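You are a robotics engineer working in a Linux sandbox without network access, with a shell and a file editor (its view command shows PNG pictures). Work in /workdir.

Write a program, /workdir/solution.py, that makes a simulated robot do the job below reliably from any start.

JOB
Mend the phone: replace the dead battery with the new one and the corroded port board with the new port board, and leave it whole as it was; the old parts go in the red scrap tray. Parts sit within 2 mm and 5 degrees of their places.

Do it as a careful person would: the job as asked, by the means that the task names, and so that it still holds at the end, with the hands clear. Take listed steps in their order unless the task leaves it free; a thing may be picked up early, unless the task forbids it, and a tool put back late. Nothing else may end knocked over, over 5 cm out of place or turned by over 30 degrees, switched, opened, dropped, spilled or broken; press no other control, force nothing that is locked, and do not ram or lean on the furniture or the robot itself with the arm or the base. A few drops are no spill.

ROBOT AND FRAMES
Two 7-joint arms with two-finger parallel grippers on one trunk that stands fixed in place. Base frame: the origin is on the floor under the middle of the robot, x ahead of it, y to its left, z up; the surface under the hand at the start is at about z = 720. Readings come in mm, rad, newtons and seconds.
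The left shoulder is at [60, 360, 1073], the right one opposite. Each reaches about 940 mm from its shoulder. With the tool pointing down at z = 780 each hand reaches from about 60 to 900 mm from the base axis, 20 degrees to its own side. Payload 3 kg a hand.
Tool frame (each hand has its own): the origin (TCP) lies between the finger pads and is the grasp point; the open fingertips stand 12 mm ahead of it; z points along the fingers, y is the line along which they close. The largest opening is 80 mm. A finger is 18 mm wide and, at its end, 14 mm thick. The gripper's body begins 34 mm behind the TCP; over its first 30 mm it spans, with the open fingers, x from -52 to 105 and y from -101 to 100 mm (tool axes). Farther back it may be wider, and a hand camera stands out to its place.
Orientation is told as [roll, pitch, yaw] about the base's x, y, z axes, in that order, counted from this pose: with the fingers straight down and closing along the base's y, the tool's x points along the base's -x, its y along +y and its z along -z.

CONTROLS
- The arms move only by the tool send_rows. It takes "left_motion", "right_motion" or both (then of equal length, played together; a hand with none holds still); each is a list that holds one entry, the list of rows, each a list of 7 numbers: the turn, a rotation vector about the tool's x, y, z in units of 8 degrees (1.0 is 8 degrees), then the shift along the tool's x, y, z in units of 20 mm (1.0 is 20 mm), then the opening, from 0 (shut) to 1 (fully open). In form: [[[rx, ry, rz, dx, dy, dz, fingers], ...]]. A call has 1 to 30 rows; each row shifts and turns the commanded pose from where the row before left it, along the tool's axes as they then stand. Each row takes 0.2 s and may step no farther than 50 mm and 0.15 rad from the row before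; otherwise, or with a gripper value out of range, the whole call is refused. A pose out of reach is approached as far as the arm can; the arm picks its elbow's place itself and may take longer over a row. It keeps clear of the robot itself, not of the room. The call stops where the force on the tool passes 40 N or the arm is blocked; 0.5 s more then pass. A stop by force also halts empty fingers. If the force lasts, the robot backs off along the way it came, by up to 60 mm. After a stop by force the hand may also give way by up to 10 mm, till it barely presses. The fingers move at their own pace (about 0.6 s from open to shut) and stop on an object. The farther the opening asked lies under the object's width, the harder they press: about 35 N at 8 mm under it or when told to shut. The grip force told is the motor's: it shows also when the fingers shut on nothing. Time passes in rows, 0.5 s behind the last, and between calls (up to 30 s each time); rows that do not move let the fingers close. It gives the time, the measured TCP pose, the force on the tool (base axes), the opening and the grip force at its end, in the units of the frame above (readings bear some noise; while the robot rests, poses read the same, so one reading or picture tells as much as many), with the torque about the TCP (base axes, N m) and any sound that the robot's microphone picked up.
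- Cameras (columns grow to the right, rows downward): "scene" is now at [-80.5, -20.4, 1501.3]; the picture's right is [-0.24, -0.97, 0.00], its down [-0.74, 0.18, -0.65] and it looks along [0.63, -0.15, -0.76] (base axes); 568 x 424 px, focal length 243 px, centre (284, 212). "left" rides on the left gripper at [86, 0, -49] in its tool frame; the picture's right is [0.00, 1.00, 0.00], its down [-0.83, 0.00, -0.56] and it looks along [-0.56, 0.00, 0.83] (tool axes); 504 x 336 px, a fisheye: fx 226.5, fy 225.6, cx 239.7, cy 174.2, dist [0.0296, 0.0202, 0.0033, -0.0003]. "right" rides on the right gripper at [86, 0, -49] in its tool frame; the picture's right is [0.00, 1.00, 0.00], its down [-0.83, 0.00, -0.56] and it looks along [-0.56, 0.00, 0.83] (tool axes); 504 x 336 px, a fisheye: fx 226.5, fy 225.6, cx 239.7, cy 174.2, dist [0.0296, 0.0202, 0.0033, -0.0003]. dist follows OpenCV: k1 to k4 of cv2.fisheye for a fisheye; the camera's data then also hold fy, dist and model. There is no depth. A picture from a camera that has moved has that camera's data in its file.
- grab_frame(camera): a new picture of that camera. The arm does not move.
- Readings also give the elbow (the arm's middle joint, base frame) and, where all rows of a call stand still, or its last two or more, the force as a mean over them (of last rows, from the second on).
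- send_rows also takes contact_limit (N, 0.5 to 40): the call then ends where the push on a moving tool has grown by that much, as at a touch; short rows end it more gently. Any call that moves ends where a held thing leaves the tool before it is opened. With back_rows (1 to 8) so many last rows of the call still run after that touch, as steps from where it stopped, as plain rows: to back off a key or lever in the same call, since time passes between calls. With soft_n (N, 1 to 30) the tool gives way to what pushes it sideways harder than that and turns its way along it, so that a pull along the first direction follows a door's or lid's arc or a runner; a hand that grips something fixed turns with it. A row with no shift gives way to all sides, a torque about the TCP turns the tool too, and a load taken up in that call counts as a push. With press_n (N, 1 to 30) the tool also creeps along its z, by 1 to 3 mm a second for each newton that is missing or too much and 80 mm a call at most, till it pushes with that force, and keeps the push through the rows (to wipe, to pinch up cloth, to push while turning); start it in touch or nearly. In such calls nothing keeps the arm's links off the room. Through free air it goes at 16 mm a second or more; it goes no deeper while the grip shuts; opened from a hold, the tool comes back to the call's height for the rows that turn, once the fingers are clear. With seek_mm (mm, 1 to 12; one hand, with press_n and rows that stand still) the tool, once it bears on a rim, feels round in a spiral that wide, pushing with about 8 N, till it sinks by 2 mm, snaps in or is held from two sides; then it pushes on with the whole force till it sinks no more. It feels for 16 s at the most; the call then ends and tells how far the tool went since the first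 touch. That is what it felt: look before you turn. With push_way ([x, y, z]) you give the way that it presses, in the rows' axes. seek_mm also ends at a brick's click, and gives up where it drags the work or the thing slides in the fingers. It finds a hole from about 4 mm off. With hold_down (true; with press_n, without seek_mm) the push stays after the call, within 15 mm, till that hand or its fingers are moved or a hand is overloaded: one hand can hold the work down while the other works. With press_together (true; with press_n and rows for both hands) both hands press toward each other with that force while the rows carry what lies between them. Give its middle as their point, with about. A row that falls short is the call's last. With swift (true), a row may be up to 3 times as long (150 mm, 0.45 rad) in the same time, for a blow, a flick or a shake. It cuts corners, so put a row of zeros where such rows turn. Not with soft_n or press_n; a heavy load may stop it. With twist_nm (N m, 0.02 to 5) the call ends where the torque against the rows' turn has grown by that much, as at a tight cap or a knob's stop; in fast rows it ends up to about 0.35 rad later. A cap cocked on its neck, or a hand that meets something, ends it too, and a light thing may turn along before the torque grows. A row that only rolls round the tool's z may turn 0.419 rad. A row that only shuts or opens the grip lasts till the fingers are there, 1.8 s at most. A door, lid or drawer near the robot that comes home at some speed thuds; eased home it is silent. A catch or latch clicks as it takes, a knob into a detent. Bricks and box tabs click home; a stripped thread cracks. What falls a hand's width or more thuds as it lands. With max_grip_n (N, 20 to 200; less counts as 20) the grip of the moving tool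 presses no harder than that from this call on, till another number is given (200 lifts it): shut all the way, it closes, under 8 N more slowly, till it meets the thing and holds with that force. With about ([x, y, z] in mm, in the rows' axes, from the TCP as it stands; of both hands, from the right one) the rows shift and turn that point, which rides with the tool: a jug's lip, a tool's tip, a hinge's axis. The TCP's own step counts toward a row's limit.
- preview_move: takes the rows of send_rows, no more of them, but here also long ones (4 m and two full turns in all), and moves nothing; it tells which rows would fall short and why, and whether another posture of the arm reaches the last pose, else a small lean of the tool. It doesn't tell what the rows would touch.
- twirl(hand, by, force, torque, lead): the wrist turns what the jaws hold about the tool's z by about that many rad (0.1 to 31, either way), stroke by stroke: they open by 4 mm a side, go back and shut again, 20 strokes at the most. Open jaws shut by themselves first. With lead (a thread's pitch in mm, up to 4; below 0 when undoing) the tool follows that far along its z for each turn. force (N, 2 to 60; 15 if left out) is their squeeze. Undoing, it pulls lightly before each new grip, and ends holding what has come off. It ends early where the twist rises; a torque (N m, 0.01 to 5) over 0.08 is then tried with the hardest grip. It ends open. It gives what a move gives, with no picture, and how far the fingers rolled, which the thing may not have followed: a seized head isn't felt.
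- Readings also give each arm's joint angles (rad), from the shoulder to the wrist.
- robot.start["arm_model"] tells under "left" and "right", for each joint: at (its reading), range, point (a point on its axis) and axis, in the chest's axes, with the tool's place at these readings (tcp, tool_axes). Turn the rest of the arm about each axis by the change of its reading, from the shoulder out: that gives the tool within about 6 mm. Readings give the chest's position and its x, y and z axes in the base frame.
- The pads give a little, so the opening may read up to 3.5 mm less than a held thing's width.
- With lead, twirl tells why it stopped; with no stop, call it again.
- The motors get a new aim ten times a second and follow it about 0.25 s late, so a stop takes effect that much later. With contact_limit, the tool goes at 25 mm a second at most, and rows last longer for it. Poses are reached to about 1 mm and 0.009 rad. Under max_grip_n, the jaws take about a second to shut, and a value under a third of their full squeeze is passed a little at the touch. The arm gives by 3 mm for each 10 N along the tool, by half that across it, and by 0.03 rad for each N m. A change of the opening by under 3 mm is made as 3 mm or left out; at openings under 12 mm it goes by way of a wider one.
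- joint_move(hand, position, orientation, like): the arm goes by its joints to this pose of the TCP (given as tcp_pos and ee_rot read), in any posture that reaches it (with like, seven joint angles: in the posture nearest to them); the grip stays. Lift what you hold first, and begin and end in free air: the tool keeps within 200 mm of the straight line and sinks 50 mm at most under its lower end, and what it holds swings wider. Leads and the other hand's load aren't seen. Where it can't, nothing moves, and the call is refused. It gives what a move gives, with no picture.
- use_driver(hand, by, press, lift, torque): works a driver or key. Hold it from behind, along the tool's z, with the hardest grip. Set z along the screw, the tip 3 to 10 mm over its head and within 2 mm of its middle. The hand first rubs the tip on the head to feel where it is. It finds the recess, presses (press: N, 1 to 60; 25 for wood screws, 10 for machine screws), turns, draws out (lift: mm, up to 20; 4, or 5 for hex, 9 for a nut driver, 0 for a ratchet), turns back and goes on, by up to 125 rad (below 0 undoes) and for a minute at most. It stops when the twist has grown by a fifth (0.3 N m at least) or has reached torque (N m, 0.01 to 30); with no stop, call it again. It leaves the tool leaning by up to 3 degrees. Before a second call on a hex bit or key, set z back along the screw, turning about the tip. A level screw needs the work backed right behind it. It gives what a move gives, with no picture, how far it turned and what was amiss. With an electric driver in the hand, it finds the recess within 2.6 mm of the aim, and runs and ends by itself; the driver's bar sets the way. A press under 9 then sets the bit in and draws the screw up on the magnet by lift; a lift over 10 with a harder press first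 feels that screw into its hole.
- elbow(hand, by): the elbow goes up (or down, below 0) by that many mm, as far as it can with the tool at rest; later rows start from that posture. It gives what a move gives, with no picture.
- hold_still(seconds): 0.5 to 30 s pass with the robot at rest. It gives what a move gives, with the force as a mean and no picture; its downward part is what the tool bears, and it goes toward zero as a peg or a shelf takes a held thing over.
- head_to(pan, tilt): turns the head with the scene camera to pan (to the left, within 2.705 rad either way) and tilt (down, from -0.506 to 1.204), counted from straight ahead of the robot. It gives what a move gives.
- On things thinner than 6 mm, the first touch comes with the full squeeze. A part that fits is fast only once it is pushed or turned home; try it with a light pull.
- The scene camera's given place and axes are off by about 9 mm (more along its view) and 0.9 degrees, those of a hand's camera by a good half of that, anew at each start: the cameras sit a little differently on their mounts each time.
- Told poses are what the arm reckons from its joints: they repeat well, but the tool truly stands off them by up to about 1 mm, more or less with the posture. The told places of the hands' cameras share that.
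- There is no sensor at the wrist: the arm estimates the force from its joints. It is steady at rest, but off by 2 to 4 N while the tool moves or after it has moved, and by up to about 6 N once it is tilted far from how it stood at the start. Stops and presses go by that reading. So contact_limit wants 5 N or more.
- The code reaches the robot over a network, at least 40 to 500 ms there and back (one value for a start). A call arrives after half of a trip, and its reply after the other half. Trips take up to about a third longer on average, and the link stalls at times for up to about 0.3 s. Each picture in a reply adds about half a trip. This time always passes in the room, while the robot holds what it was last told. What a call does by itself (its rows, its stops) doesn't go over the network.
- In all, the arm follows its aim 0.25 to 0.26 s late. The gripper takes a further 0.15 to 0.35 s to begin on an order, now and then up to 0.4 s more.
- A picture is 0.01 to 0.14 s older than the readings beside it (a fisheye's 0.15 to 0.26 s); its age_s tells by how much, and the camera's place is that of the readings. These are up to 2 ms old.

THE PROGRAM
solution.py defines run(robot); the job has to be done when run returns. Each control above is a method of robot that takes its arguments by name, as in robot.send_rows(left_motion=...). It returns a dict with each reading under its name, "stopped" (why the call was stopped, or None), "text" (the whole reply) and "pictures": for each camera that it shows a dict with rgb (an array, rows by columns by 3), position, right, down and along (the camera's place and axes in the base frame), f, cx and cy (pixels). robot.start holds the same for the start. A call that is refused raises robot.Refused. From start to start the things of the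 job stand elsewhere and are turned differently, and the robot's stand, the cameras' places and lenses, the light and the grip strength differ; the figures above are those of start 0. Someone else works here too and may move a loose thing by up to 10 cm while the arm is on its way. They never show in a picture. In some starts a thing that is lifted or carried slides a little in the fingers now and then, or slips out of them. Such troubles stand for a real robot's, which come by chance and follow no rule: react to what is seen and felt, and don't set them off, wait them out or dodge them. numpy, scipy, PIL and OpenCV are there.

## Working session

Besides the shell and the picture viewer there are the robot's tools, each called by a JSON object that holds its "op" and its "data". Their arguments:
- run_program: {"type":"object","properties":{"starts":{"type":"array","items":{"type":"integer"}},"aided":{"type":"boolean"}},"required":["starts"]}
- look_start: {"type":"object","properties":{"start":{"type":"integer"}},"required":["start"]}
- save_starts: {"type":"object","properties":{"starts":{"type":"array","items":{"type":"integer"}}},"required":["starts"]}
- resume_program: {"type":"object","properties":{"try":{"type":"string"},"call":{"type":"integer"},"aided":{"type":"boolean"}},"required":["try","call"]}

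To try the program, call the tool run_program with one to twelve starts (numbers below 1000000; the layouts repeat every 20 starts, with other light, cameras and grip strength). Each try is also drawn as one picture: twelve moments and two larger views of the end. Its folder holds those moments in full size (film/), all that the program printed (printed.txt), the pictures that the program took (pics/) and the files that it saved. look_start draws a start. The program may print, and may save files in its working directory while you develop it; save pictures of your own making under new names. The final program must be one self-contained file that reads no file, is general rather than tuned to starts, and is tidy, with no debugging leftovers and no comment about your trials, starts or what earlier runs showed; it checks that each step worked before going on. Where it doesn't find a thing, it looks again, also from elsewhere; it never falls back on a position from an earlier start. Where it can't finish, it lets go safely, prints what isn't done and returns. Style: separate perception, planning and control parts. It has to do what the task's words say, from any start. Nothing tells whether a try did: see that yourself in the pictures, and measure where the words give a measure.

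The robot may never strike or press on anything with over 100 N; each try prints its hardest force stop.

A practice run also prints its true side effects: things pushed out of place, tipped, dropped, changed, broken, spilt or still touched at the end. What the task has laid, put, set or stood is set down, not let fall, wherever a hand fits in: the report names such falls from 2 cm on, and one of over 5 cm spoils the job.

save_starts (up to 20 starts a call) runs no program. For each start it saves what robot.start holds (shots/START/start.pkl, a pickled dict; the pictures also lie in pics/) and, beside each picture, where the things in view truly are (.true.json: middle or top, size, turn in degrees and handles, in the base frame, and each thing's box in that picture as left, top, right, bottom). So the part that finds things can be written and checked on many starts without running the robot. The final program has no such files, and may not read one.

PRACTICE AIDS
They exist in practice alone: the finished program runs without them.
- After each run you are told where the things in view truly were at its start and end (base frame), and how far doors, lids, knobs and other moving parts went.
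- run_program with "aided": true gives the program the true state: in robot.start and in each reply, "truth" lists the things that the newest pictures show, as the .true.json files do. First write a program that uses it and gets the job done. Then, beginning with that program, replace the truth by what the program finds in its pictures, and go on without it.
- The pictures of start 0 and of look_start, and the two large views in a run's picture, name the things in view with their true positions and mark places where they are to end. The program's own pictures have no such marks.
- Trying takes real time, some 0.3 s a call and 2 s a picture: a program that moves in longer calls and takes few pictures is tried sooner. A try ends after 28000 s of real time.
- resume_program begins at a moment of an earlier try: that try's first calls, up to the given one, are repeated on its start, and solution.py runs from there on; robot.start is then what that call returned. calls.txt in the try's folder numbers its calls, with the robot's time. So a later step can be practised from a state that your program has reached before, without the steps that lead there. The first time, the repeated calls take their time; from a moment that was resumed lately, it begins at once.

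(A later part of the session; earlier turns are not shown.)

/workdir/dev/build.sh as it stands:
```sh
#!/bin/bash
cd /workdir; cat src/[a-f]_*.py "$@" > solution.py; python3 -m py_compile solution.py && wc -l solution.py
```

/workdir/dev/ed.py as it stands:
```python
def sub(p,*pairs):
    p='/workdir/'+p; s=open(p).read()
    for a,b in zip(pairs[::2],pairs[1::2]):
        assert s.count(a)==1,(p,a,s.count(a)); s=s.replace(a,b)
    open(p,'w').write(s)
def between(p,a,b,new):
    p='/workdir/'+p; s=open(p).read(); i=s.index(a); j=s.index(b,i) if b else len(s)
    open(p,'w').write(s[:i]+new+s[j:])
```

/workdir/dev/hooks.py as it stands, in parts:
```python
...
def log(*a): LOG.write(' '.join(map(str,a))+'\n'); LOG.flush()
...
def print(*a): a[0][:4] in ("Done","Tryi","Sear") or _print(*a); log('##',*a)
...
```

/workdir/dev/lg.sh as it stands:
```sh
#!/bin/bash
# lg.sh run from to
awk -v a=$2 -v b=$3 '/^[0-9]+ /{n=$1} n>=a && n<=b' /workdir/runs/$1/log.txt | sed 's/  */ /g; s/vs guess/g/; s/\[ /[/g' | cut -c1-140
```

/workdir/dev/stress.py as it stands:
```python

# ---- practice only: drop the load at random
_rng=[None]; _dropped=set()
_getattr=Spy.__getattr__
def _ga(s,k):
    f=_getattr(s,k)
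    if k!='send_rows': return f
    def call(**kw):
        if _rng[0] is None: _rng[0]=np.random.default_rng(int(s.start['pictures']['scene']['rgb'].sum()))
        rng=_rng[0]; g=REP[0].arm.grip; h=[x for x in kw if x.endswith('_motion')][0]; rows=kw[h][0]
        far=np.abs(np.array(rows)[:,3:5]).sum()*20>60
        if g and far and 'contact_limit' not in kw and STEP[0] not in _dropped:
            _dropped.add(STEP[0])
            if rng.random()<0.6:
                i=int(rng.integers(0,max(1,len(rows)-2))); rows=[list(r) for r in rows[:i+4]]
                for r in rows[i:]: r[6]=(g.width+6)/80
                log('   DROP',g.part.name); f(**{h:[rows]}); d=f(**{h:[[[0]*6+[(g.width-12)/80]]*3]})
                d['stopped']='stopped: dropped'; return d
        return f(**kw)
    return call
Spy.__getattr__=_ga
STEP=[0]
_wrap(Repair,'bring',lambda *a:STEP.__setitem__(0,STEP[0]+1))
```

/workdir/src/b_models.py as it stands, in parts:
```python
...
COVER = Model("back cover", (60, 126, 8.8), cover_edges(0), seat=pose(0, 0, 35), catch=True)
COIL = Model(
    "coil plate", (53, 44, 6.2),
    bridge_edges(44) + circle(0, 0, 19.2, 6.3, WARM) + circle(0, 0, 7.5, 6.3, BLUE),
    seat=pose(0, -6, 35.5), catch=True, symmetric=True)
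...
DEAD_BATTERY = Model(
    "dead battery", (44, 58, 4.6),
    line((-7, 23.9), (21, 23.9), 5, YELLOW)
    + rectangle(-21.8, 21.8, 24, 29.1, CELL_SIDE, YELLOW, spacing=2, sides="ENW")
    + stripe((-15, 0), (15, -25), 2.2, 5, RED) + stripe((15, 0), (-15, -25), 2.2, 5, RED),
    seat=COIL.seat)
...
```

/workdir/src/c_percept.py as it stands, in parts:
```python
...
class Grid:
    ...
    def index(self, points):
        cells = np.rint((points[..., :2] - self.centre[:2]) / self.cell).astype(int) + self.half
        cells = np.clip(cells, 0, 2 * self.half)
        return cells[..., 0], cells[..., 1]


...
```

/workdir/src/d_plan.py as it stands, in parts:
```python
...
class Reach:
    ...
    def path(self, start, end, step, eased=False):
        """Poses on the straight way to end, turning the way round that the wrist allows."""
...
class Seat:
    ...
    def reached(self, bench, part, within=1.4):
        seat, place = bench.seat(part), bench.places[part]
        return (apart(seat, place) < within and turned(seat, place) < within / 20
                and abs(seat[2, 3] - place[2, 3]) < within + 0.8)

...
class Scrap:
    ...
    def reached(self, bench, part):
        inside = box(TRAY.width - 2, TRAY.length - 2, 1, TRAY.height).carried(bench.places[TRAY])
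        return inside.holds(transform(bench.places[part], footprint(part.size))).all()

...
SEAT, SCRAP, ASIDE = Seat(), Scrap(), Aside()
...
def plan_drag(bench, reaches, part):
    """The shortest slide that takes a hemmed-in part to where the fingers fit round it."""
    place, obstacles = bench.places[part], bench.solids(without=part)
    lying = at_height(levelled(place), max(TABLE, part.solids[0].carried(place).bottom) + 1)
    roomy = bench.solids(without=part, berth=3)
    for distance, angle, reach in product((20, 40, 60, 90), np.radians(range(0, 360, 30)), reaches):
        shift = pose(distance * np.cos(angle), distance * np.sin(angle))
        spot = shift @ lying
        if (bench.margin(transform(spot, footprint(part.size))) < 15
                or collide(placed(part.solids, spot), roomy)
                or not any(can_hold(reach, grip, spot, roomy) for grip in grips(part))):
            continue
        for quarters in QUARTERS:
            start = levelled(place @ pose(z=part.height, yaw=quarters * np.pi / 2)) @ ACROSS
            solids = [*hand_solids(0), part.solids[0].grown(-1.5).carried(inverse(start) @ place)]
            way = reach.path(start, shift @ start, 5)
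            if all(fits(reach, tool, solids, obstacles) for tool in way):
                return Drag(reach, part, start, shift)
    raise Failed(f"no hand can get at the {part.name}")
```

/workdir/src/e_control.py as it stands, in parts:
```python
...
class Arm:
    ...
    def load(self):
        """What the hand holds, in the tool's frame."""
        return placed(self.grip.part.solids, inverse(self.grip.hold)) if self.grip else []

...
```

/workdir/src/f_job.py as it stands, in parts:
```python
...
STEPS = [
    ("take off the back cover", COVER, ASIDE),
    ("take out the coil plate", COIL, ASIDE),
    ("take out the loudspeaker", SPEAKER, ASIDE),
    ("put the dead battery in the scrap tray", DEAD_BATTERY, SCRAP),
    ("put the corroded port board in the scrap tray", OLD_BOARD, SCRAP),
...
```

```bash
cd /workdir; sed -i 's/np.radians(range(0, 360, 30)), reaches/np.radians(range(0, 360, 15)), reaches/' src/d_plan.py; python3 - <<'E'
import sys; sys.path.insert(0,'/workdir/dev')
from ed import *
between('src/a_geometry.py','def tilt_of','def levelled','')
E
cat > dev/t_drag.py <<'E'

_pt=plan_transfer; _forced=set()
def plan_transfer(b,rs,p,g,m):
    if p not in _forced and not SEAT.reached(b,p,2):
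        _forced.add(p); return None
    return _pt(b,rs,p,g,m)
STEPS[:]=[("c",COVER,ASIDE),("k",COIL,ASIDE),("k",COIL,ASIDE),("b",DEAD_BATTERY,ASIDE),("b",DEAD_BATTERY,ASIDE)]
_dropped.update(range(1,20))
E
dev/build.sh dev/hooks.py dev/stress.py dev/t_drag.py
```

```text
1513 solution.py
```

{"op": "run_program", "data": {"starts": [204,210,216], "aided": true}}

```text
start 204: the program ran to its end; ended at 293 s after 152 calls; force stops 1, the hardest at 40 N; side effects: none; picture: runs/018_start204/film.png
truly, at the start (base frame, mm): new port board middle [408.0, -184.0, 732.0], turned 171.0 degrees; new battery middle [408.0, -269.0, 732.0], turned -174.0 degrees; back cover middle [560.0, -68.0, 759.0], turned -180.0 degrees; red scrap tray top [755.0, -193.0, 724.0], turned -180.0 degrees; new parts mat middle [408.0, -234.0, 725.0], turned -180.0 degrees; leaflet middle [663.0, -445.0, 853.0], turned -179.0 degrees; clamped phone middle [560.0, -77.0, 740.0], turned -180.0 degrees; red scrap tray middle [755.0, -193.0, 734.0], turned -180.0 degrees
truly, at the end (base frame, mm): new port board middle [408.0, -184.0, 732.0], turned 171.0 degrees; new battery middle [408.0, -269.0, 732.0], turned -174.0 degrees; loudspeaker middle [560.0, -19.0, 759.0], turned -180.0 degrees; coil plate middle [573.0, -200.0, 723.0], turned 180.0 degrees; back cover middle [439.0, -69.0, 724.0], turned -180.0 degrees; dead battery middle [359.0, -67.0, 722.0], turned -180.0 degrees; red scrap tray top [755.0, -193.0, 724.0], turned -180.0 degrees; new parts mat middle [408.0, -234.0, 725.0], turned -180.0 degrees; leaflet middle [663.0, -445.0, 853.0], turned -179.0 degrees

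start 210: the program ran to its end; ended at 293 s after 138 calls; force stops 0; side effects: none; picture: runs/018_start210/film.png
truly, at the start (base frame, mm): new port board middle [459.0, -149.0, 732.0], turned -175.0 degrees; new battery middle [479.0, -232.0, 732.0], turned -160.0 degrees; back cover middle [660.0, -118.0, 759.0], turned -180.0 degrees; red scrap tray top [855.0, -243.0, 724.0], turned -180.0 degrees; new parts mat middle [471.0, -198.0, 725.0], turned -166.0 degrees; leaflet middle [723.0, -439.0, 853.0], turned 180.0 degrees; clamped phone middle [660.0, -127.0, 740.0], turned -180.0 degrees
truly, at the end (base frame, mm): new port board middle [459.0, -149.0, 732.0], turned -175.0 degrees; new battery middle [479.0, -232.0, 732.0], turned -160.0 degrees; loudspeaker middle [660.0, -69.0, 759.0], turned -180.0 degrees; coil plate middle [796.0, -128.0, 723.0], turned 179.0 degrees; back cover middle [515.0, -34.0, 724.0], turned -90.0 degrees; dead battery middle [416.0, -69.0, 722.0], turned 180.0 degrees; red scrap tray top [855.0, -243.0, 724.0], turned -180.0 degrees; new parts mat middle [471.0, -198.0, 725.0], turned -166.0 degrees

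start 216: the program ran to its end; ended at 303 s after 141 calls; force stops 0; side effects: none; picture: runs/018_start216/film.png
truly, at the start (base frame, mm): new port board middle [402.0, -205.0, 732.0], turned 161.0 degrees; new battery middle [388.0, -289.0, 732.0], turned 176.0 degrees; back cover middle [560.0, -118.0, 759.0], turned -180.0 degrees; red scrap tray top [755.0, -243.0, 724.0], turned -180.0 degrees; new parts mat middle [394.0, -254.0, 725.0], turned 170.0 degrees; leaflet middle [658.0, -503.0, 853.0], turned 177.0 degrees; clamped phone middle [560.0, -127.0, 740.0], turned -180.0 degrees; red scrap tray middle [755.0, -243.0, 734.0], turned -180.0 degrees
truly, at the end (base frame, mm): new port board middle [402.0, -205.0, 732.0], turned 161.0 degrees; new battery middle [388.0, -289.0, 732.0], turned 176.0 degrees; loudspeaker middle [560.0, -69.0, 759.0], turned -180.0 degrees; coil plate middle [578.0, -249.0, 723.0], turned -180.0 degrees; back cover middle [440.0, -82.0, 724.0], turned -180.0 degrees; dead battery middle [699.0, -117.0, 722.0], turned -180.0 degrees; red scrap tray top [755.0, -243.0, 724.0], turned -180.0 degrees; new parts mat middle [394.0, -254.0, 725.0], turned 170.0 degrees; leaflet middle [658.0, -503.0, 853.0], turned 177.0 degrees
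```

```bash
cd /workdir; for s in 204 210 216; do echo == $s; grep -A9 -E "DRAG" runs/018_start$s/log.txt | grep -vE "pic|n1 |^--" | sed 's/  */ /g' | cut -c1-150 | grep -E "DRAG|touch|truth|STOP|o0"; done | head -70; grep -B3 -A3 "STOP.*force" runs/018_start204/log.txt | sed 's/  */ /g' | cut -c1-250
```

```text
== 204
 DRAG back cover [490.1 -65.8 753.6 0. 0. 90. ] [-30. 51.96] 0.7s
51 t114 r n4 [489. -65.3 806.2] [ 0.1 0.1 90.2] o0.3 g0 F[-1.1 -0.3 0.4] 
52 t118 r n16 [489.5 -64.6 761.3] [ 0. 0.1 90.2] o0.3 g0 F[-1.2 -0.6 1. ] CL 
54 t122 r n21 [489.8 -65.3 757.6] [ 0. 0.1 90.2] o0.3 g0 F[-0.2 -0.2 2.6] CL touch
 truth back cover [ 487. -66. 739. -180. 9.]
55 t126 r n21 [459.9 -13.6 748. ] [-0.1 0.1 90.2] o0.3 g0 F[-0.4 -3.2 4.6] 
 truth back cover [480. -51. 734. 180. 19.]
56 t129 r n8 [491.1 3.8 805.4] [ 0. 0.1 90.2] o0.3 g0 F[-0.4 -1.8 0.9] 
 DRAG coil plate [ 559.4 -199.9 738.2 0. 0. 90.1] [20. 0.] 0.0s
102 t208 r n5 [ 559.3 -199. 781.8] [ 0. -0.1 90.3] o0.0 g2 F[-0.5 0.3 0.8] 
103 t211 r n13 [ 559.4 -199. 746.3] [ 0. -0.1 90.3] o0.0 g1 F[-1. -0.4 1.1] CL 
105 t216 r n21 [ 559.5 -198.8 737.8] [ 0. -0.1 90.3] o0.0 g1 F[-1.2 -0.9 2.2] CL touch
106 t218 r n7 [ 579. -199.3 737.7] [ 0. -0.1 90.3] o0.0 g2 F[-1.5 0.2 4.1] 
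 truth coil plate [ 573. -200. 723. 180. 0.]
107 t220 r n8 [ 606.5 -147.3 780.4] [ 0. -0.1 90.4] o0.0 g2 F[-1.2 -0.3 0.5] 
109 t222 r n7 [ 551. -147.6 780.9] [ 0. -0.1 90.3] o0.0 g1 F[-0.3 -0.8 0.5] 
 DRAG dead battery [354.8 -68.1 736.6 0. 0. 90.2] [20. 0.] 0.0s
138 t268 r n5 [354. -67.9 781.9] [ 0.1 -0.1 90.3] o0.0 g6 F[ 0.1 0.2 -0.3] 
139 t271 r n13 [354.5 -67.9 744.3] [ 0.1 -0.1 90.3] o0.0 g6 F[-0.4 0.7 1. ] CL 
141 t276 r n20 [354.2 -67.9 736.5] [ 0.1 -0.1 90.3] o0.0 g6 F[-0.4 0.7 1.4] CL touch
142 t277 r n7 [358.8 -67.6 736.6] [ 0.1 0. 90.3] o0.0 g1 F[-0.3 1.3 1.2] STOP stopped in row 3 (right hand): the force on the tool passed its limit at
 truth dead battery [ 359. -67. 722. -180. 0.]
143 t279 r n8 [402.9 -22. 782. ] [ 0.1 0. 90.3] o0.0 g0 F[-0.1 -1.2 0.9] 
145 t281 r n7 [347. -22.1 782.6] [ 0.1 0. 90.3] o0.0 g0 F[-0.5 -0.5 0.4] 
== 210
 DRAG back cover [ 587.3 -104.9 752.2 0. 0. 90.2] [-28.28 28.28] 0.0s
47 t112 r n10 [ 587.1 -105.1 834.9] [ 0.2 -0.2 90.3] o0.0 g26 F[-0.6 2.3 -0.3] 
48 t118 r n25 [ 586.6 -104.8 759.5] [ 0.2 -0.2 90.4] o0.0 g26 F[-0.4 0.9 -1.5] CL 
50 t121 r n20 [ 587.6 -105.2 758.2] [-0.1 -0.2 90.3] o0.0 g26 F[-0.5 0.9 -0.1] CL touch
 truth back cover [ 590. -105. 737. -180. 21.]
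51 t125 r n14 [558.9 -76.3 748.4] [-0.2 -0.2 90.3] o0.0 g25 F[ 0.1 -1. 2.9] 
 truth back cover [ 578. -94. 734. -180. 18.]
52 t127 r n8 [589.7 -59.4 804. ] [-0.1 -0.2 90.4] o0.0 g26 F[-1.4 1.1 -0.8] 
 DRAG coil plate [ 779.4 -129.3 738.2 0. 0. 89.9] [20. 0.] 0.0s
94 t208 r n5 [ 779.1 -128.7 801.1] [-0.1 -0.3 90.1] o0.0 g26 F[-1.7 0.8 -1. ] 
95 t212 r n19 [ 779.1 -128.3 745.8] [-0.1 -0.3 90.1] o0.0 g26 F[-1.7 2.1 -0.3] CL 
97 t217 r n20 [ 779.5 -128.4 738.6] [ 0. -0.2 90.1] o0.0 g26 F[-1.2 2. 0.4] CL touch
98 t219 r n7 [ 799. -128.1 738.4] [-0.1 -0.2 90.1] o0.0 g26 F[-3.4 0.9 6. ] 
 truth coil plate [ 796. -128. 723. 179. 0.]
99 t222 r n8 [793.3 -88. 797.1] [-0.1 -0.3 90.1] o0.0 g26 F[-0.8 1.2 -1.6] 
100 t223 r n3 [794.5 -87.5 800.9] [-0.1 0.2 89.6] o0.0 g26 F[-0.6 1. -1.3] 
 DRAG dead battery [396.3 -68.9 736.6 0. 0. 89.7] [20. 0.] 0.0s
128 t271 r n5 [396.6 -68.4 782.8] [ 0.1 0.2 89.6] o0.0 g19 F[-0.3 0.4 -0.5] 
129 t274 r n13 [397.2 -68.1 744.8] [ 0.1 0.3 89.6] o0.0 g19 F[-0.8 0.4 -0.3] CL 
131 t279 r n21 [396.9 -67.3 736.8] [ 0.1 0.2 89.6] o0.0 g19 F[-0.4 0.1 0.5] CL touch
132 t281 r n7 [416.6 -67.5 737. ] [ 0. 0.1 89.6] o0.0 g18 F[-1.5 2.4 3.9] 
 truth dead battery [416. -69. 722. 180. 0.]
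133 t283 r n8 [444.3 -23.9 780.6] [ 0. 0.2 89.7] o0.0 g19 F[-0.5 -0.3 -2.1] 
135 t285 r n7 [388.2 -23.5 780.2] [ 0. 0.2 89.7] o0.0 g18 F[-0.7 0.7 -1. ] 
== 216
 DRAG back cover [ 487.6 -111.9 752.7 0. 0. 90.1] [-30. 51.96] 0.4s
47 t117 r n4 [ 487.6 -111.9 808.9] [-0.1 -0.1 89.8] o0.0 g0 F[ 1. 2.8 -2.2] 
48 t121 r n16 [ 487.4 -111.5 760.1] [ 0. -0.1 90.3] o0.0 g0 F[ 1.2 0.8 -0.8] CL 
50 t124 r n21 [ 487.8 -111.9 758.6] [-0.1 0. 90.3] o0.0 g0 F[-1.1 2.4 0.3] CL touch
51 t129 r n21 [457.5 -59.5 747.6] [-0.2 0. 90.3] o0.0 g0 F[ 1. -0.2 4.7] 
 truth back cover [480. -95. 734. 180. 19.]
52 t132 r n8 [489.3 -42.5 804.7] [-0.1 -0.1 90.3] o0.0 g0 F[ 1.5 1.1 -3.9] 
54 t134 r n7 [433.6 -42.9 804.8] [-0.1 -0.1 90.3] o0.0 g0 F[-1. -0.5 -1.1] 
 DRAG coil plate [ 560.6 -250. 738.2 0. 0. 90.1] [20. 0.] 0.0s
98 t217 r n5 [ 561. -250.1 782.8] [ 0.1 0.1 90.2] o0.0 g33 F[ 0.7 2.1 -0.6] 
99 t220 r n13 [ 560.8 -249.3 747.2] [ 0.1 0.1 90.2] o0.0 g32 F[ 1. 3.5 -1.8] CL 
101 t225 r n21 [ 561.4 -249.9 738.6] [ 0.1 0.1 90.2] o0.0 g33 F[ 2.1 0.7 -0.6] CL touch
102 t227 r n7 [ 581.1 -249. 738.2] [ 0.1 0.1 90.2] o0.0 g33 F[-1.1 0.3 5. ] 
 truth coil plate [ 578. -249. 723. -180. 0.]
103 t229 r n8 [ 608.7 -197.9 780.5] [ 0.1 0.1 90.2] o0.0 g33 F[ 1.1 1.7 -0.3] 
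105 t231 r n7 [ 552.9 -198.3 781.1] [ 0.1 0.1 90.2] o0.0 g33 F[ 1.2 -0.3 -1.5] 
 DRAG dead battery [ 679.8 -117.3 736.6 0. 0. 90.1] [20. 0.] 0.0s
130 t278 r n5 [ 679.9 -117. 783.2] [ 0.1 0.1 90.2] o0.0 g0 F[ 1. 1.6 -2.2] 
131 t281 r n13 [ 679.9 -116.8 745.4] [ 0. 0.1 90.2] o0.0 g0 F[2. 0.7 0. ] CL 
139 t271 r n13 [354.5 -67.9 744.3] [ 0.1 -0.1 90.3] o0.0 g6 F[-0.4 0.7 1. ] CL 
140 t272 r n1 [354.4 -67.7 743.4] [ 0.1 -0.1 90.3] o0.0 g6 F[-0.5 0.6 1. ] 
141 t276 r n20 [354.2 -67.9 736.5] [ 0.1 -0.1 90.3] o0.0 g6 F[-0.4 0.7 1.4] CL touch
142 t277 r n7 [358.8 -67.6 736.6] [ 0.1 0. 90.3] o0.0 g1 F[-0.3 1.3 1.2] STOP stopped in row 3 (right hand): the force on the tool passed its limit at 40 N (the readings are from after the stop); the commanded pose is now the measured one
 truth dead battery [ 359. -67. 722. -180. 0.]
143 t279 r n8 [402.9 -22. 782. ] [ 0.1 0. 90.3] o0.0 g0 F[-0.1 -1.2 0.9] 
144 pic right
```

```bash
cd /workdir; dev/build.sh dev/hooks.py dev/stress.py; cat > dev/sum.sh <<'E'
#!/bin/bash
# troubles of a batch
for f in /workdir/runs/$1_*/log.txt; do awk -v f=$(basename $(dirname $f)) '/^[0-9]+ /{n=$1} /truth/{t=$0} /STOP/&&!/left the tool/{print substr(f,10),n,substr($0,index($0,"STOP"),90)} /DRAG|CRASH|## Stopped|## Search/{print substr(f,10),n,$0} /## Trying/&&!/dropped/{print substr(f,10), n, substr($0,26,70), "|", t} /DROP/{d++} END{print substr(f,10),"END",n,"drops",d+0}' $f; done | sed 's/  */ /g; s/truth//; s/the right hand was stopped in row//' | cut -c1-135
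E
chmod +x dev/sum.sh
```

```text
1505 solution.py
```

{"op": "run_program", "data": {"starts": [203,204,210,214,216,201,206,208,212,213,215,217], "aided": true}}

```text
start 203: the program ran to its end; ended at 775 s after 348 calls; force stops 0; side effects: none; picture: runs/019_start203/film.png
truly, at the start (base frame, mm): new port board middle [391.0, -73.0, 732.0], turned 180.0 degrees; new battery middle [405.0, -157.0, 732.0], turned -165.0 degrees; back cover middle [560.0, -18.0, 759.0], turned -180.0 degrees; red scrap tray top [755.0, -143.0, 724.0], turned -180.0 degrees; leaflet middle [619.0, -359.0, 853.0], turned 177.0 degrees; new parts mat middle [399.0, -123.0, 725.0], turned -171.0 degrees; clamped phone middle [560.0, -27.0, 740.0], turned -180.0 degrees; red scrap tray middle [755.0, -143.0, 734.0], turned -180.0 degrees
truly, at the end (base frame, mm): back cover middle [560.0, -18.0, 759.0], turned 180.0 degrees; dead battery middle [753.0, -108.0, 726.0], turned -180.0 degrees; corroded port board middle [755.0, -151.0, 726.0], turned 180.0 degrees; red scrap tray top [755.0, -143.0, 724.0], turned -180.0 degrees; leaflet middle [619.0, -359.0, 853.0], turned 177.0 degrees

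start 204: the program ran to its end; ended at 690 s after 368 calls; force stops 0; side effects: none; picture: runs/019_start204/film.png
truly, at the start (base frame, mm): new port board middle [408.0, -184.0, 732.0], turned 171.0 degrees; new battery middle [408.0, -269.0, 732.0], turned -174.0 degrees; back cover middle [560.0, -68.0, 759.0], turned -180.0 degrees; red scrap tray top [755.0, -193.0, 724.0], turned -180.0 degrees; new parts mat middle [408.0, -234.0, 725.0], turned -180.0 degrees; leaflet middle [663.0, -445.0, 853.0], turned -179.0 degrees; clamped phone middle [560.0, -77.0, 740.0], turned -180.0 degrees; red scrap tray middle [755.0, -193.0, 734.0], turned -180.0 degrees
truly, at the end (base frame, mm): new port board middle [560.0, -19.0, 757.0], turned 180.0 degrees; new battery middle [560.0, -62.0, 758.0], turned -180.0 degrees; back cover middle [560.0, -68.0, 759.0], turned -180.0 degrees; dead battery middle [754.0, -193.0, 726.0], turned 0.0 degrees; corroded port board middle [755.0, -241.0, 726.0], turned 179.0 degrees; red scrap tray top [755.0, -193.0, 724.0], turned -180.0 degrees; new parts mat middle [408.0, -234.0, 725.0], turned -180.0 degrees; leaflet middle [663.0, -445.0, 853.0], turned -179.0 degrees

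start 210: the program ran to its end; ended at 883 s after 321 calls; force stops 0; side effects: none; picture: runs/019_start210/film.png
truly, at the start (base frame, mm): new port board middle [459.0, -149.0, 732.0], turned -175.0 degrees; new battery middle [479.0, -232.0, 732.0], turned -160.0 degrees; back cover middle [660.0, -118.0, 759.0], turned -180.0 degrees; red scrap tray top [855.0, -243.0, 724.0], turned -180.0 degrees; new parts mat middle [471.0, -198.0, 725.0], turned -166.0 degrees; leaflet middle [723.0, -439.0, 853.0], turned 180.0 degrees; clamped phone middle [660.0, -127.0, 740.0], turned -180.0 degrees
truly, at the end (base frame, mm): new port board middle [459.0, -149.0, 732.0], turned -175.0 degrees; new battery middle [479.0, -232.0, 732.0], turned -160.0 degrees; loudspeaker middle [563.0, -96.0, 723.0], turned -132.0 degrees; coil plate middle [775.0, -129.0, 723.0], turned 180.0 degrees; back cover middle [515.0, -34.0, 724.0], turned -89.0 degrees; dead battery middle [831.0, -234.0, 726.0], turned 90.0 degrees; corroded port board middle [745.0, -75.0, 722.0], turned -102.0 degrees; red scrap tray top [855.0, -243.0, 724.0], turned -180.0 degrees; new parts mat middle [471.0, -198.0, 725.0], turned -166.0 degrees
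Stopped: the corroded port board is nowhere to be seen.
Not done: put the corroded port board in the scrap tray; fit the new port board; fit the new battery; refit the loudspeaker; refit the coil plate; refit the back cover.

start 214: the program ran to its end; ended at 836 s after 405 calls; force stops 0; side effects: none; picture: runs/019_start214/film.png
truly, at the start (base frame, mm): new port board middle [431.0, 24.0, 732.0], turned 175.0 degrees; new battery middle [436.0, -61.0, 732.0], turned -170.0 degrees; back cover middle [610.0, -18.0, 759.0], turned -180.0 degrees; red scrap tray top [805.0, -143.0, 724.0], turned -180.0 degrees; leaflet middle [572.0, -348.0, 853.0], turned 175.0 degrees; new parts mat middle [434.0, -26.0, 725.0], turned -176.0 degrees; clamped phone middle [610.0, -27.0, 740.0], turned -180.0 degrees; red scrap tray middle [805.0, -143.0, 734.0], turned -180.0 degrees
truly, at the end (base frame, mm): back cover middle [610.0, -18.0, 759.0], turned -180.0 degrees; dead battery middle [776.0, -141.0, 726.0], turned 180.0 degrees; corroded port board middle [828.0, -167.0, 726.0], turned 0.0 degrees; red scrap tray top [805.0, -144.0, 724.0], turned 180.0 degrees; leaflet middle [572.0, -348.0, 853.0], turned 175.0 degrees

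start 216: the program ran to its end; ended at 162 s after 69 calls; force stops 0; side effects: none; picture: runs/019_start216/film.png
truly, at the start (base frame, mm): new port board middle [402.0, -205.0, 732.0], turned 161.0 degrees; new battery middle [388.0, -289.0, 732.0], turned 176.0 degrees; back cover middle [560.0, -118.0, 759.0], turned -180.0 degrees; red scrap tray top [755.0, -243.0, 724.0], turned -180.0 degrees; new parts mat middle [394.0, -254.0, 725.0], turned 170.0 degrees; leaflet middle [658.0, -503.0, 853.0], turned 177.0 degrees; clamped phone middle [560.0, -127.0, 740.0], turned -180.0 degrees; red scrap tray middle [755.0, -243.0, 734.0], turned -180.0 degrees
truly, at the end (base frame, mm): new port board middle [402.0, -205.0, 732.0], turned 161.0 degrees; new battery middle [388.0, -289.0, 732.0], turned 176.0 degrees; loudspeaker middle [560.0, -69.0, 759.0], turned 180.0 degrees; coil plate middle [560.0, -112.0, 759.0], turned 180.0 degrees; back cover middle [462.0, -99.0, 724.0], turned 176.0 degrees; dead battery middle [560.0, -112.0, 758.0], turned 180.0 degrees; red scrap tray top [755.0, -243.0, 724.0], turned -180.0 degrees; new parts mat middle [394.0, -254.0, 725.0], turned 170.0 degrees; clamped phone middle [560.0, -127.0, 740.0], turned 180.0 degrees
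Stopped: the right hand does not reach [472. -68. 792.].
Not done: take off the back cover; take out the coil plate; take out the loudspeaker; put the dead battery in the scrap tray; put the corroded port board in the scrap tray; fit the new port board; fit the new battery; refit the loudspeaker; refit the coil plate; refit the back cover.
Not done: draw the hand back, as the right hand does not reach [ 390. -360. 1113.].

start 201: the program ran to its end; ended at 671 s after 261 calls; force stops 0; side effects: none; picture: runs/019_start201/film.png
truly, at the start (base frame, mm): new port board middle [382.0, -177.0, 732.0], turned 153.0 degrees; new battery middle [355.0, -257.0, 732.0], turned 168.0 degrees; back cover middle [560.0, -118.0, 759.0], turned -180.0 degrees; red scrap tray top [755.0, -243.0, 724.0], turned -180.0 degrees; leaflet middle [489.0, -457.0, 853.0], turned -180.0 degrees; new parts mat middle [366.0, -224.0, 725.0], turned 162.0 degrees; clamped phone middle [560.0, -127.0, 740.0], turned -180.0 degrees
truly, at the end (base frame, mm): new port board middle [382.0, -177.0, 732.0], turned 153.0 degrees; new battery middle [355.0, -257.0, 732.0], turned 168.0 degrees; loudspeaker middle [573.0, -203.0, 749.0], turned -179.0 degrees; coil plate middle [441.0, -93.0, 723.0], turned -180.0 degrees; back cover middle [680.0, -83.0, 724.0], turned -180.0 degrees; dead battery middle [560.0, -112.0, 758.0], turned 179.0 degrees; corroded port board middle [560.0, -69.0, 757.0], turned -180.0 degrees; red scrap tray top [755.0, -243.0, 724.0], turned -180.0 degrees; leaflet middle [489.0, -457.0, 853.0], turned -180.0 degrees; new parts mat middle [366.0, -224.0, 725.0], turned 162.0 degrees
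Stopped: the loudspeaker did not get to its place.
Not done: take out the loudspeaker; put the dead battery in the scrap tray; put the corroded port board in the scrap tray; fit the new port board; fit the new battery; refit the loudspeaker; refit the coil plate; refit the back cover.

start 206: the program ran to its end; ended at 717 s after 367 calls; force stops 0; side effects: none; picture: runs/019_start206/film.png
truly, at the start (base frame, mm): new port board middle [368.0, 31.0, 732.0], turned 164.0 degrees; new battery middle [358.0, -54.0, 732.0], turned 179.0 degrees; back cover middle [560.0, -18.0, 759.0], turned -180.0 degrees; red scrap tray top [755.0, -143.0, 724.0], turned -180.0 degrees; leaflet middle [635.0, -395.0, 853.0], turned -171.0 degrees; clamped phone middle [560.0, -27.0, 740.0], turned -180.0 degrees; red scrap tray middle [755.0, -143.0, 734.0], turned -180.0 degrees; new parts mat middle [362.0, -19.0, 725.0], turned 173.0 degrees
truly, at the end (base frame, mm): new port board middle [560.0, 31.0, 757.0], turned -180.0 degrees; new battery middle [559.0, -12.0, 758.0], turned -179.0 degrees; back cover middle [560.0, -18.0, 759.0], turned -180.0 degrees; dead battery middle [754.0, -173.0, 726.0], turned 180.0 degrees; corroded port board middle [755.0, -111.0, 726.0], turned 180.0 degrees; red scrap tray top [755.0, -143.0, 724.0], turned -180.0 degrees; leaflet middle [635.0, -395.0, 853.0], turned -171.0 degrees

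start 208: the program ran to its end; ended at 778 s after 385 calls; force stops 0; side effects: none; picture: runs/019_start208/film.png
truly, at the start (base frame, mm): new port board middle [429.0, -85.0, 732.0], turned 180.0 degrees; new battery middle [442.0, -169.0, 732.0], turned -165.0 degrees; back cover middle [610.0, -18.0, 759.0], turned -180.0 degrees; red scrap tray top [805.0, -143.0, 724.0], turned -180.0 degrees; leaflet middle [542.0, -364.0, 853.0], turned -173.0 degrees; clamped phone middle [610.0, -27.0, 740.0], turned -180.0 degrees; new parts mat middle [436.0, -134.0, 725.0], turned -171.0 degrees; red scrap tray middle [805.0, -143.0, 734.0], turned -180.0 degrees
truly, at the end (base frame, mm): new port board middle [610.0, 31.0, 757.0], turned 180.0 degrees; new battery middle [610.0, -11.0, 758.0], turned -180.0 degrees; back cover middle [610.0, -18.0, 759.0], turned -180.0 degrees; dead battery middle [805.0, -174.0, 726.0], turned 180.0 degrees; corroded port board middle [805.0, -128.0, 726.0], turned -180.0 degrees; red scrap tray top [805.0, -143.0, 724.0], turned -180.0 degrees; leaflet middle [542.0, -364.0, 853.0], turned -173.0 degrees

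start 212: the program ran to its end; ended at 528 s after 200 calls; force stops 0; side effects: none; picture: runs/019_start212/film.png
truly, at the start (base frame, mm): new port board middle [398.0, -71.0, 732.0], turned 168.0 degrees; new battery middle [394.0, -156.0, 732.0], turned -177.0 degrees; back cover middle [560.0, -18.0, 759.0], turned -180.0 degrees; red scrap tray top [755.0, -143.0, 724.0], turned -180.0 degrees; leaflet middle [491.0, -389.0, 853.0], turned -180.0 degrees; new parts mat middle [396.0, -121.0, 725.0], turned 177.0 degrees; clamped phone middle [560.0, -27.0, 740.0], turned -180.0 degrees; red scrap tray middle [755.0, -143.0, 734.0], turned -180.0 degrees
truly, at the end (base frame, mm): new port board middle [398.0, -71.0, 732.0], turned 168.0 degrees; new battery middle [394.0, -156.0, 732.0], turned -177.0 degrees; loudspeaker middle [439.0, 79.0, 723.0], turned 180.0 degrees; coil plate middle [439.0, 19.0, 723.0], turned -180.0 degrees; back cover middle [559.0, -186.0, 724.0], turned -180.0 degrees; dead battery middle [657.0, -66.0, 722.0], turned -3.0 degrees; corroded port board middle [560.0, 31.0, 757.0], turned -180.0 degrees; red scrap tray top [755.0, -143.0, 724.0], turned -180.0 degrees; leaflet middle [491.0, -389.0, 853.0], turned -180.0 degrees
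Stopped: the dead battery is nowhere to be seen.
Not done: put the dead battery in the scrap tray; put the corroded port board in the scrap tray; fit the new port board; fit the new battery; refit the loudspeaker; refit the coil plate; refit the back cover.

start 213: the program ran to its end; ended at 756 s after 407 calls; force stops 0; side effects: none; picture: runs/019_start213/film.png
truly, at the start (base frame, mm): new port board middle [362.0, -43.0, 732.0], turned 170.0 degrees; new battery middle [361.0, -128.0, 732.0], turned -175.0 degrees; back cover middle [560.0, -18.0, 759.0], turned -180.0 degrees; red scrap tray top [755.0, -143.0, 724.0], turned -180.0 degrees; leaflet middle [578.0, -410.0, 853.0], turned 176.0 degrees; red scrap tray middle [755.0, -143.0, 734.0], turned -180.0 degrees; clamped phone middle [560.0, -27.0, 740.0], turned -180.0 degrees; new parts mat middle [361.0, -93.0, 725.0], turned 179.0 degrees; charge port board middle [958.0, -183.0, 732.0], turned 163.0 degrees
truly, at the end (base frame, mm): new port board middle [560.0, 31.0, 757.0], turned -180.0 degrees; new battery middle [560.0, -12.0, 758.0], turned -180.0 degrees; back cover middle [560.0, -18.0, 759.0], turned -180.0 degrees; dead battery middle [779.0, -170.0, 726.0], turned -180.0 degrees; corroded port board middle [786.0, -117.0, 726.0], turned 0.0 degrees; red scrap tray top [755.0, -143.0, 724.0], turned -180.0 degrees; leaflet middle [578.0, -410.0, 853.0], turned 176.0 degrees

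start 215: the program ran to its end; ended at 481 s after 158 calls; force stops 0; side effects: none; picture: runs/019_start215/film.png
truly, at the start (base frame, mm): new port board middle [388.0, -52.0, 732.0], turned 163.0 degrees; new battery middle [375.0, -136.0, 732.0], turned 178.0 degrees; back cover middle [560.0, -18.0, 759.0], turned -180.0 degrees; red scrap tray top [755.0, -143.0, 724.0], turned -180.0 degrees; leaflet middle [581.0, -379.0, 853.0], turned -179.0 degrees; clamped phone middle [560.0, -27.0, 740.0], turned -180.0 degrees; new parts mat middle [380.0, -101.0, 725.0], turned 172.0 degrees; red scrap tray middle [755.0, -143.0, 734.0], turned -180.0 degrees
truly, at the end (base frame, mm): new port board middle [388.0, -52.0, 732.0], turned 163.0 degrees; new battery middle [375.0, -136.0, 732.0], turned 178.0 degrees; loudspeaker middle [560.0, 31.0, 759.0], turned -180.0 degrees; coil plate middle [556.0, -167.0, 723.0], turned 174.0 degrees; back cover middle [440.0, 53.0, 724.0], turned 180.0 degrees; dead battery middle [560.0, -12.0, 758.0], turned -180.0 degrees; red scrap tray top [755.0, -143.0, 724.0], turned -180.0 degrees; leaflet middle [581.0, -379.0, 853.0], turned -179.0 degrees
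Stopped: the coil plate is nowhere to be seen.
Not done: take out the coil plate; take out the loudspeaker; put the dead battery in the scrap tray; put the corroded port board in the scrap tray; fit the new port board; fit the new battery; refit the loudspeaker; refit the coil plate; refit the back cover.

start 217: the program ran to its end; ended at 731 s after 346 calls; force stops 0; side effects: none; picture: runs/019_start217/film.png
truly, at the start (base frame, mm): new port board middle [355.0, -55.0, 732.0], turned -175.0 degrees; new battery middle [377.0, -138.0, 732.0], turned -160.0 degrees; back cover middle [560.0, -68.0, 759.0], turned -180.0 degrees; red scrap tray top [755.0, -193.0, 724.0], turned -180.0 degrees; leaflet middle [508.0, -437.0, 853.0], turned 176.0 degrees; clamped phone middle [560.0, -77.0, 740.0], turned -180.0 degrees; new parts mat middle [368.0, -104.0, 725.0], turned -166.0 degrees; red scrap tray middle [755.0, -193.0, 734.0], turned -180.0 degrees; camera bezel middle [960.0, 17.0, 731.0], turned -168.0 degrees; camera module middle [959.0, -48.0, 734.0], turned 15.0 degrees
truly, at the end (base frame, mm): back cover middle [560.0, -68.0, 759.0], turned -180.0 degrees; dead battery middle [755.0, -193.0, 726.0], turned 0.0 degrees; corroded port board middle [734.0, -227.0, 729.0], turned 169.0 degrees; red scrap tray top [755.0, -193.0, 724.0], turned -180.0 degrees; leaflet middle [508.0, -437.0, 853.0], turned 176.0 degrees
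```

```bash
cd /workdir; dev/sum.sh 019 | grep -v Search; for s in 210 212 215 201; do grep truth runs/019_start$s/log.txt | tail -1; done; dev/lg.sh 019_start216 46 70
```

```text
201 116 loudspeaker: the fingers closed to 0 mm. |  loudspeaker [ 569. -203. 750. -180. 155.]
201 144 loudspeaker: the fingers closed to 0 mm. |  loudspeaker [ 569. -203. 750. -180. 155.]
201 158 loudspeaker: the fingers closed to 43 mm. |  loudspeaker [ 569. -203. 750. -180. 155.]
201 169 loudspeaker: the fingers closed to 48 mm. |  dead battery [ 560. -112. 759. 178. 2.]
201 201 loudspeaker: the fingers closed to 0 mm. |  dead battery [ 560. -112. 758. 179. 0.]
201 220 loudspeaker: the fingers closed to 0 mm. |  dead battery [ 560. -112. 758. 179. 0.]
201 246 loudspeaker: the fingers closed to 46 mm. |  corroded port board [ 560. -69. 759. -179. 4.]
201 260 ## Stopped: the loudspeaker did not get to its place.
201 END 261 drops 2
203 END 348 drops 3
204 END 368 drops 4
206 END 367 drops 6
208 END 385 drops 6
210 51 back cover: the fingers closed to 0 mm. |  back cover [ 591. -109. 737. 179. 25.]
210 61 back cover: the fingers closed to 36 mm. |  back cover [ 589. -113. 737. 169. 18.]
210 320 ## Stopped: the corroded port board is nowhere to be seen.
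210 END 321 drops 5
212 199 ## Stopped: the dead battery is nowhere to be seen.
212 END 200 drops 3
213 165 corroded port board: the fingers closed to 0 mm. |  corroded port board [ 603. 8. 749. -171. 34.]
213 END 407 drops 7
214 184 corroded port board:  9 (right hand): |  corroded port board [691. -9. 722. 140. 0.]
214 193 DRAG corroded port board [691.6 -8.3 735.3 0. 0. 50.1] [ 5.18 -19.32] 0.0s
214 382 back cover: the left hand was stopped in row 1 (left hand): the held t |  back cover [ 610. -18. 760. -180. 0.]
214 END 405 drops 6
215 156 ## Stopped: the coil plate is nowhere to be seen.
215 END 158 drops 1
216 59 back cover:  6 (right hand): the held |  back cover [462. -99. 724. 176. 0.]
216 63 ## Stopped: the right hand does not reach [472. -68. 792.].
216 END 69 drops 1
217 END 346 drops 5
   truth corroded port board [ 745.  -75.  722. -102.  180.]
   truth dead battery [657. -66. 722.  -3. 180.]
   truth coil plate [ 556. -167.  723.  174.  180.]
   truth loudspeaker [ 573. -203.  749. -179.  157.]
46 pic right
 SPOT 46 back cover 0.65 [494.6 -109.8 733.9 0.1 26.2 179.8] g [5.6 10.2 -1.4 0. ] 1.6s
## Searching for the back cover.
47 t116 r n9 [465.3 -129.9 900.5] [0.1 -0.1 89.9] o68.4 g0 F[1.1 2.4 -1.7] 
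48 pic right
 NOTE mat of new parts [5.3 -1.7 0.4]
 track [('phone', 0.98), ('mat o', 1.0)]
 SPOT 48 back cover 0.97 [495.5 -108.8 731.7 -0.8 26.7 179.6] g [4.7 9.2 -3.6 -0.2] 0.5s
49 t119 r n9 [493.1 -109.1 823.2] [0.1 -0.1 89.9] o68.4 g0 F[0.7 0.1 0.6] 
50 pic right
51 t121 r n7 [437.3 -109.3 823.1] [0.1 -0.1 89.8] o68.4 g0 F[1. 0.9 -0.2] 
52 pic right
 SPOT 52 back cover 1.00 [494.8 -109.9 733.8 0.3 26.5 180. ] g [-0.2 1. 2.2 0.3] 0.1s
 PLAN back cover Aside [0. 55.4 7.2 0. 0. 0. ] 5.4 5 [439.9 -81.8 720. 0. 0. 180. ] 0.4s
53 t125 r n8 [486.6 -165.2 823.5] [-26.5 0.2 90. ] o65.6 g0 F[1.9 0.3 -2.1] 
54 t130 r n22 [486.4 -165. 759. ] [-26.4 0.2 90. ] o65.6 g0 F[3.1 0.7 -1.2] CL 
55 t131 r n1 [486.4 -165.3 759.8] [-26.4 0.2 90. ] o65.6 g0 F[3. 0.4 -1.2] 
56 t134 r n21 [486.1 -165.1 751.9] [-26.4 0.2 90. ] o65.2 g0 F[1.5 -0.6 0.4] CL touch
57 t137 r n4 [485.9 -165.1 751.9] [-26.4 0.2 90. ] o59.6 g16 F[1.1 -0.7 0.4] 
58 t139 r n4 [486.1 -165.5 760.4] [-26.4 0.2 90. ] o59.2 g21 F[2.3 0.9 -1.4] 
 truth back cover [494. -111. 743. -180. 27.]
59 t141 r n8 [443.4 -140.6 770.8] [-2.6 0. 90. ] o42.8 g0 F[0. -0.7 -2.2] STOP stopped in row 6 (right hand): the held thing left the tool; 
 truth back cover [462. -99. 724. 176. 0.]
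## Trying again with the back cover: the right hand was stopped in row 6 (right hand): the held thing left the tool; the commanded pose is n
60 t143 r n3 [443.4 -140.8 770.5] [-2.6 0.1 89.9] o67.6 g0 F[-1.3 -0.4 -2. ] 
61 t144 r n8 [451.7 -118.7 792.4] [-2.1 -0.1 89.9] o67.6 g0 F[-0.1 1. -0.7] 
62 t145 r n8 [453.3 -111.6 791.3] [-2.6 -0.7 89.8] o67.6 g0 F[-0.5 0.1 -2.5] 
63 t146 r n7 [454.4 -108.1 789.9] [-2.6 -0.7 89.8] o67.6 g0 F[2.6 1.2 -0.5] 
## Stopped: the right hand does not reach [472. -68. 792.].
## Not done: take off the back cover; take out the coil plate; take out the loudspeaker; put the dead battery in the scrap tray; put the cor
64 t147 r n30 [452.7 -108.6 801.2] [-3.1 -1.2 89.9] o67.6 g0 F[1. 0.5 -0.7] 
65 t154 r n30 [268.8 -158.4 796.7] [1.3 0. -71.4] o67.6 g0 F[1. 1. -1.2] 
66 t156 r n8 [258.3 -160.8 796.9] [1.3 0. -60.7] o67.6 g0 F[1.5 -0.6 -1.3] 
67 t160 r n30 [301.8 -226. 901.1] [0.8 0.2 -40.7] o67.6 g0 F[0.8 2. -3.3] 
68 t160 r n11 [302. -228.5 902.1] [1.2 -0.2 -40.2] o67.6 g0 F[0.8 0.1 -2.4] 
69 t161 r n28 [302.7 -230.6 904.1] [1.2 -0.2 -39.7] o67.6 g0 F[1.2 2. -1.4] 
## Not done: draw the hand back, as the right hand does not reach [390. -360. 1113.].
real 188 cpu 10
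```

```bash
cd /workdir; sed -n 58,63p runs/019_start216/calls.txt | cut -c1-200; cat > solution.py <<'E'
import numpy as np
def run(robot):
    s=robot.start
    def show(d): print(d['right_tcp_pos'],np.degrees(d['right_ee_rot']).round(1),d['right_joint angles'],d['right_elbow'])
    show(s)
    r=robot.preview_move(right_motion=[[[0,0,0,-1,0,-0.5,0.85]]*3]); print(r['text'][:700])
    d=robot.send_rows(right_motion=[[[0,0,0,-1,0,-0.5,0.85]]*3]); show(d); print([k for k in d]); print(d['text'][:500])
    d=robot.elbow(hand='right',by=200); show(d); print(d['text'][:300])
    d=robot.send_rows(right_motion=[[[0,0,0,-1,0,-0.5,0.85]]*3]); show(d); print(d['text'][:300])
E
python3 -c "
import pickle;s=pickle.load(open('/workdir/shots/0/start.pkl','rb'));print(s['arm_model']['right'])"
```

```text
58 138.9 s send_rows
59 141.0 s send_rows
60 142.7 s send_rows
61 144.1 s send_rows
62 145.1 s send_rows
63 146.1 s send_rows
{'at': [0.196, -0.26616, 0.16127, 2.45062, 0.05027, 0.95574, 0.32079], 'range': [[-2.86234, 2.86234], [-1.72788, 1.72788], [-2.86234, 2.86234], [0.10472, 3.03687], [-2.86234, 2.86234], [-0.57596, 3.12414], [-3.64774, 2.07694]], 'point': [[60.0, -360.0, 0.0], [60.0, -360.0, 0.0], [-21.5, -376.2, 304.9], [53.0, -347.9, 326.3], [394.1, -229.7, 171.6], [394.1, -229.7, 171.6], [477.4, -202.0, 64.4]], 'axis': [[0.0, 0.0, 1.0], [-0.1948, 0.9808, 0.0], [-0.2579, -0.0512, 0.9648], [-0.3442, 0.9379, -0.0422], [0.7741, 0.2581, -0.578], [-0.317, 0.9484, -0.0012], [-0.0009, -0.0015, -1.0]], 'slides': [False, False, False, False, False, False, False], 'tcp': [477.3, -202.1, -35.6], 'tool_axes': [[-1.0, -0.0018, 0.0009], [-0.0018, 1.0, -0.0015], [-0.0009, -0.0015, -1.0]]}
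```

{"op": "resume_program", "data": {"try": "019_start216", "call": 60}}

```text
start 216: the program ran to its end; ended at 146 s after 4 calls; force stops 0; side effects: none; picture: runs/020_start216/film.png
truly, at the start (base frame, mm): new port board middle [402.0, -205.0, 732.0], turned 161.0 degrees; new battery middle [388.0, -289.0, 732.0], turned 176.0 degrees; back cover middle [560.0, -118.0, 759.0], turned -180.0 degrees; red scrap tray top [755.0, -243.0, 724.0], turned -180.0 degrees; new parts mat middle [394.0, -254.0, 725.0], turned 170.0 degrees; leaflet middle [658.0, -503.0, 853.0], turned 177.0 degrees; clamped phone middle [560.0, -127.0, 740.0], turned -180.0 degrees; red scrap tray middle [755.0, -243.0, 734.0], turned -180.0 degrees
truly, at the end (base frame, mm): new port board middle [402.0, -205.0, 732.0], turned 161.0 degrees; new battery middle [388.0, -289.0, 732.0], turned 176.0 degrees; loudspeaker middle [560.0, -69.0, 759.0], turned 180.0 degrees; coil plate middle [560.0, -112.0, 759.0], turned 180.0 degrees; back cover middle [462.0, -99.0, 724.0], turned 176.0 degrees; dead battery middle [560.0, -112.0, 758.0], turned 180.0 degrees; corroded port board middle [560.0, -69.0, 757.0], turned 180.0 degrees; red scrap tray top [755.0, -243.0, 724.0], turned -180.0 degrees; clamped phone middle [560.0, -127.0, 740.0], turned 180.0 degrees; new parts mat middle [394.0, -254.0, 725.0], turned 170.0 degrees; red scrap tray middle [755.0, -243.0, 734.0], turned -180.0 degrees
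[443.3, -140.7, 770.6] [-2.6  0.1 89.9] [0.998, 0.745, -0.641, 2.035, -2.353, -0.572, 1.382] [244.1, -165.9, 1259.8]
right hand would fall short: row 3 (row 3: joint 5, 6 at its end (1 is at the shoulder); short by 13.0 mm and 0.017 rad; another posture of the arm reaches the last pose)
[441.2, -91.7, 794.7] [-3.1 -0.1 89.9] [0.848, 0.672, -0.302, 1.89, -2.85, -0.574, 1.943] [248.9, -181.8, 1271.1]
['stopped', 'text', 't', 'left_tcp_pos', 'left_ee_rot', 'left_ft_force', 'left_ft_torque', 'left_opening', 'left_gripper_force', 'left_joint angles', 'left_elbow', 'right_tcp_pos', 'right_ee_rot', 'right_ft_force', 'right_ft_torque', 'right_opening', 'right_gripper_force', 'right_joint angles', 'right_elbow', 'right hand out of reach, approached as far as the arm can', "right joints allow a turn about the tool's z of", 'chest position', 'chest axes', 'head pan, tilt', 'pictures']
t: 144.2
left_tcp_pos: [390.0, 359.7, 1112.6]
left_ee_rot: [0.0, 0.0, 0.0]
left_ft_force: [1.4, 1.5, -0.3]
left_ft_torque: [0.0, 0.12, -0.06]
left_opening: 80.0
left_gripper_force: 0.0
left_joint angles: [0.113, -0.73, -0.094, 2.621, -0.066, 1.248, 0.065]
left_elbow: [-88.1, 385.1, 1363.1]
right_tcp_pos: [441.2, -91.7, 794.7]
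right_ee_rot: [-0.054, -0.002, 1.569]
right_ft_force: [1.0, 1.4, -2.1]
right_ft_torque: [-0.14, 0.2, -0.33]
right_opening: 67.6
right_gripper_force: 0.0
right_joint angles:
[441.2, -91.7, 794.6] [-3.1 -0.1 89.9] [0.848, 0.672, -0.304, 1.89, -2.848, -0.574, 1.943] [248.9, -181.8, 1271.1]
t: 145.2
left_tcp_pos: [390.1, 359.5, 1112.6]
left_ee_rot: [0.0, 0.0, 0.0]
left_ft_force: [1.3, 1.4, -0.3]
left_ft_torque: [0.0, 0.11, -0.06]
left_opening: 80.0
left_gripper_force: 0.1
left_joint angles: [0.113, -0.73, -0.094, 2.621, -0.066, 1.248, 0.065]
left_elbow: [-88.1, 385.1, 1363.1]
right_tcp
[439.9, -83.0, 798.5] [-3.6 -0.6 89.8] [0.867, 0.667, -0.309, 1.887, -2.843, -0.574, 1.955] [245.0, -179.9, 1273.0]
t: 146.1
left_tcp_pos: [390.0, 359.5, 1112.7]
left_ee_rot: [0.0, 0.0, 0.0]
left_ft_force: [1.9, 0.9, 0.4]
left_ft_torque: [0.04, 0.17, -0.04]
left_opening: 80.0
left_gripper_force: 0.1
left_joint angles: [0.113, -0.73, -0.094, 2.621, -0.066, 1.25, 0.065]
left_elbow: [-88.1, 385.1, 1363.1]
right_tcp_
```

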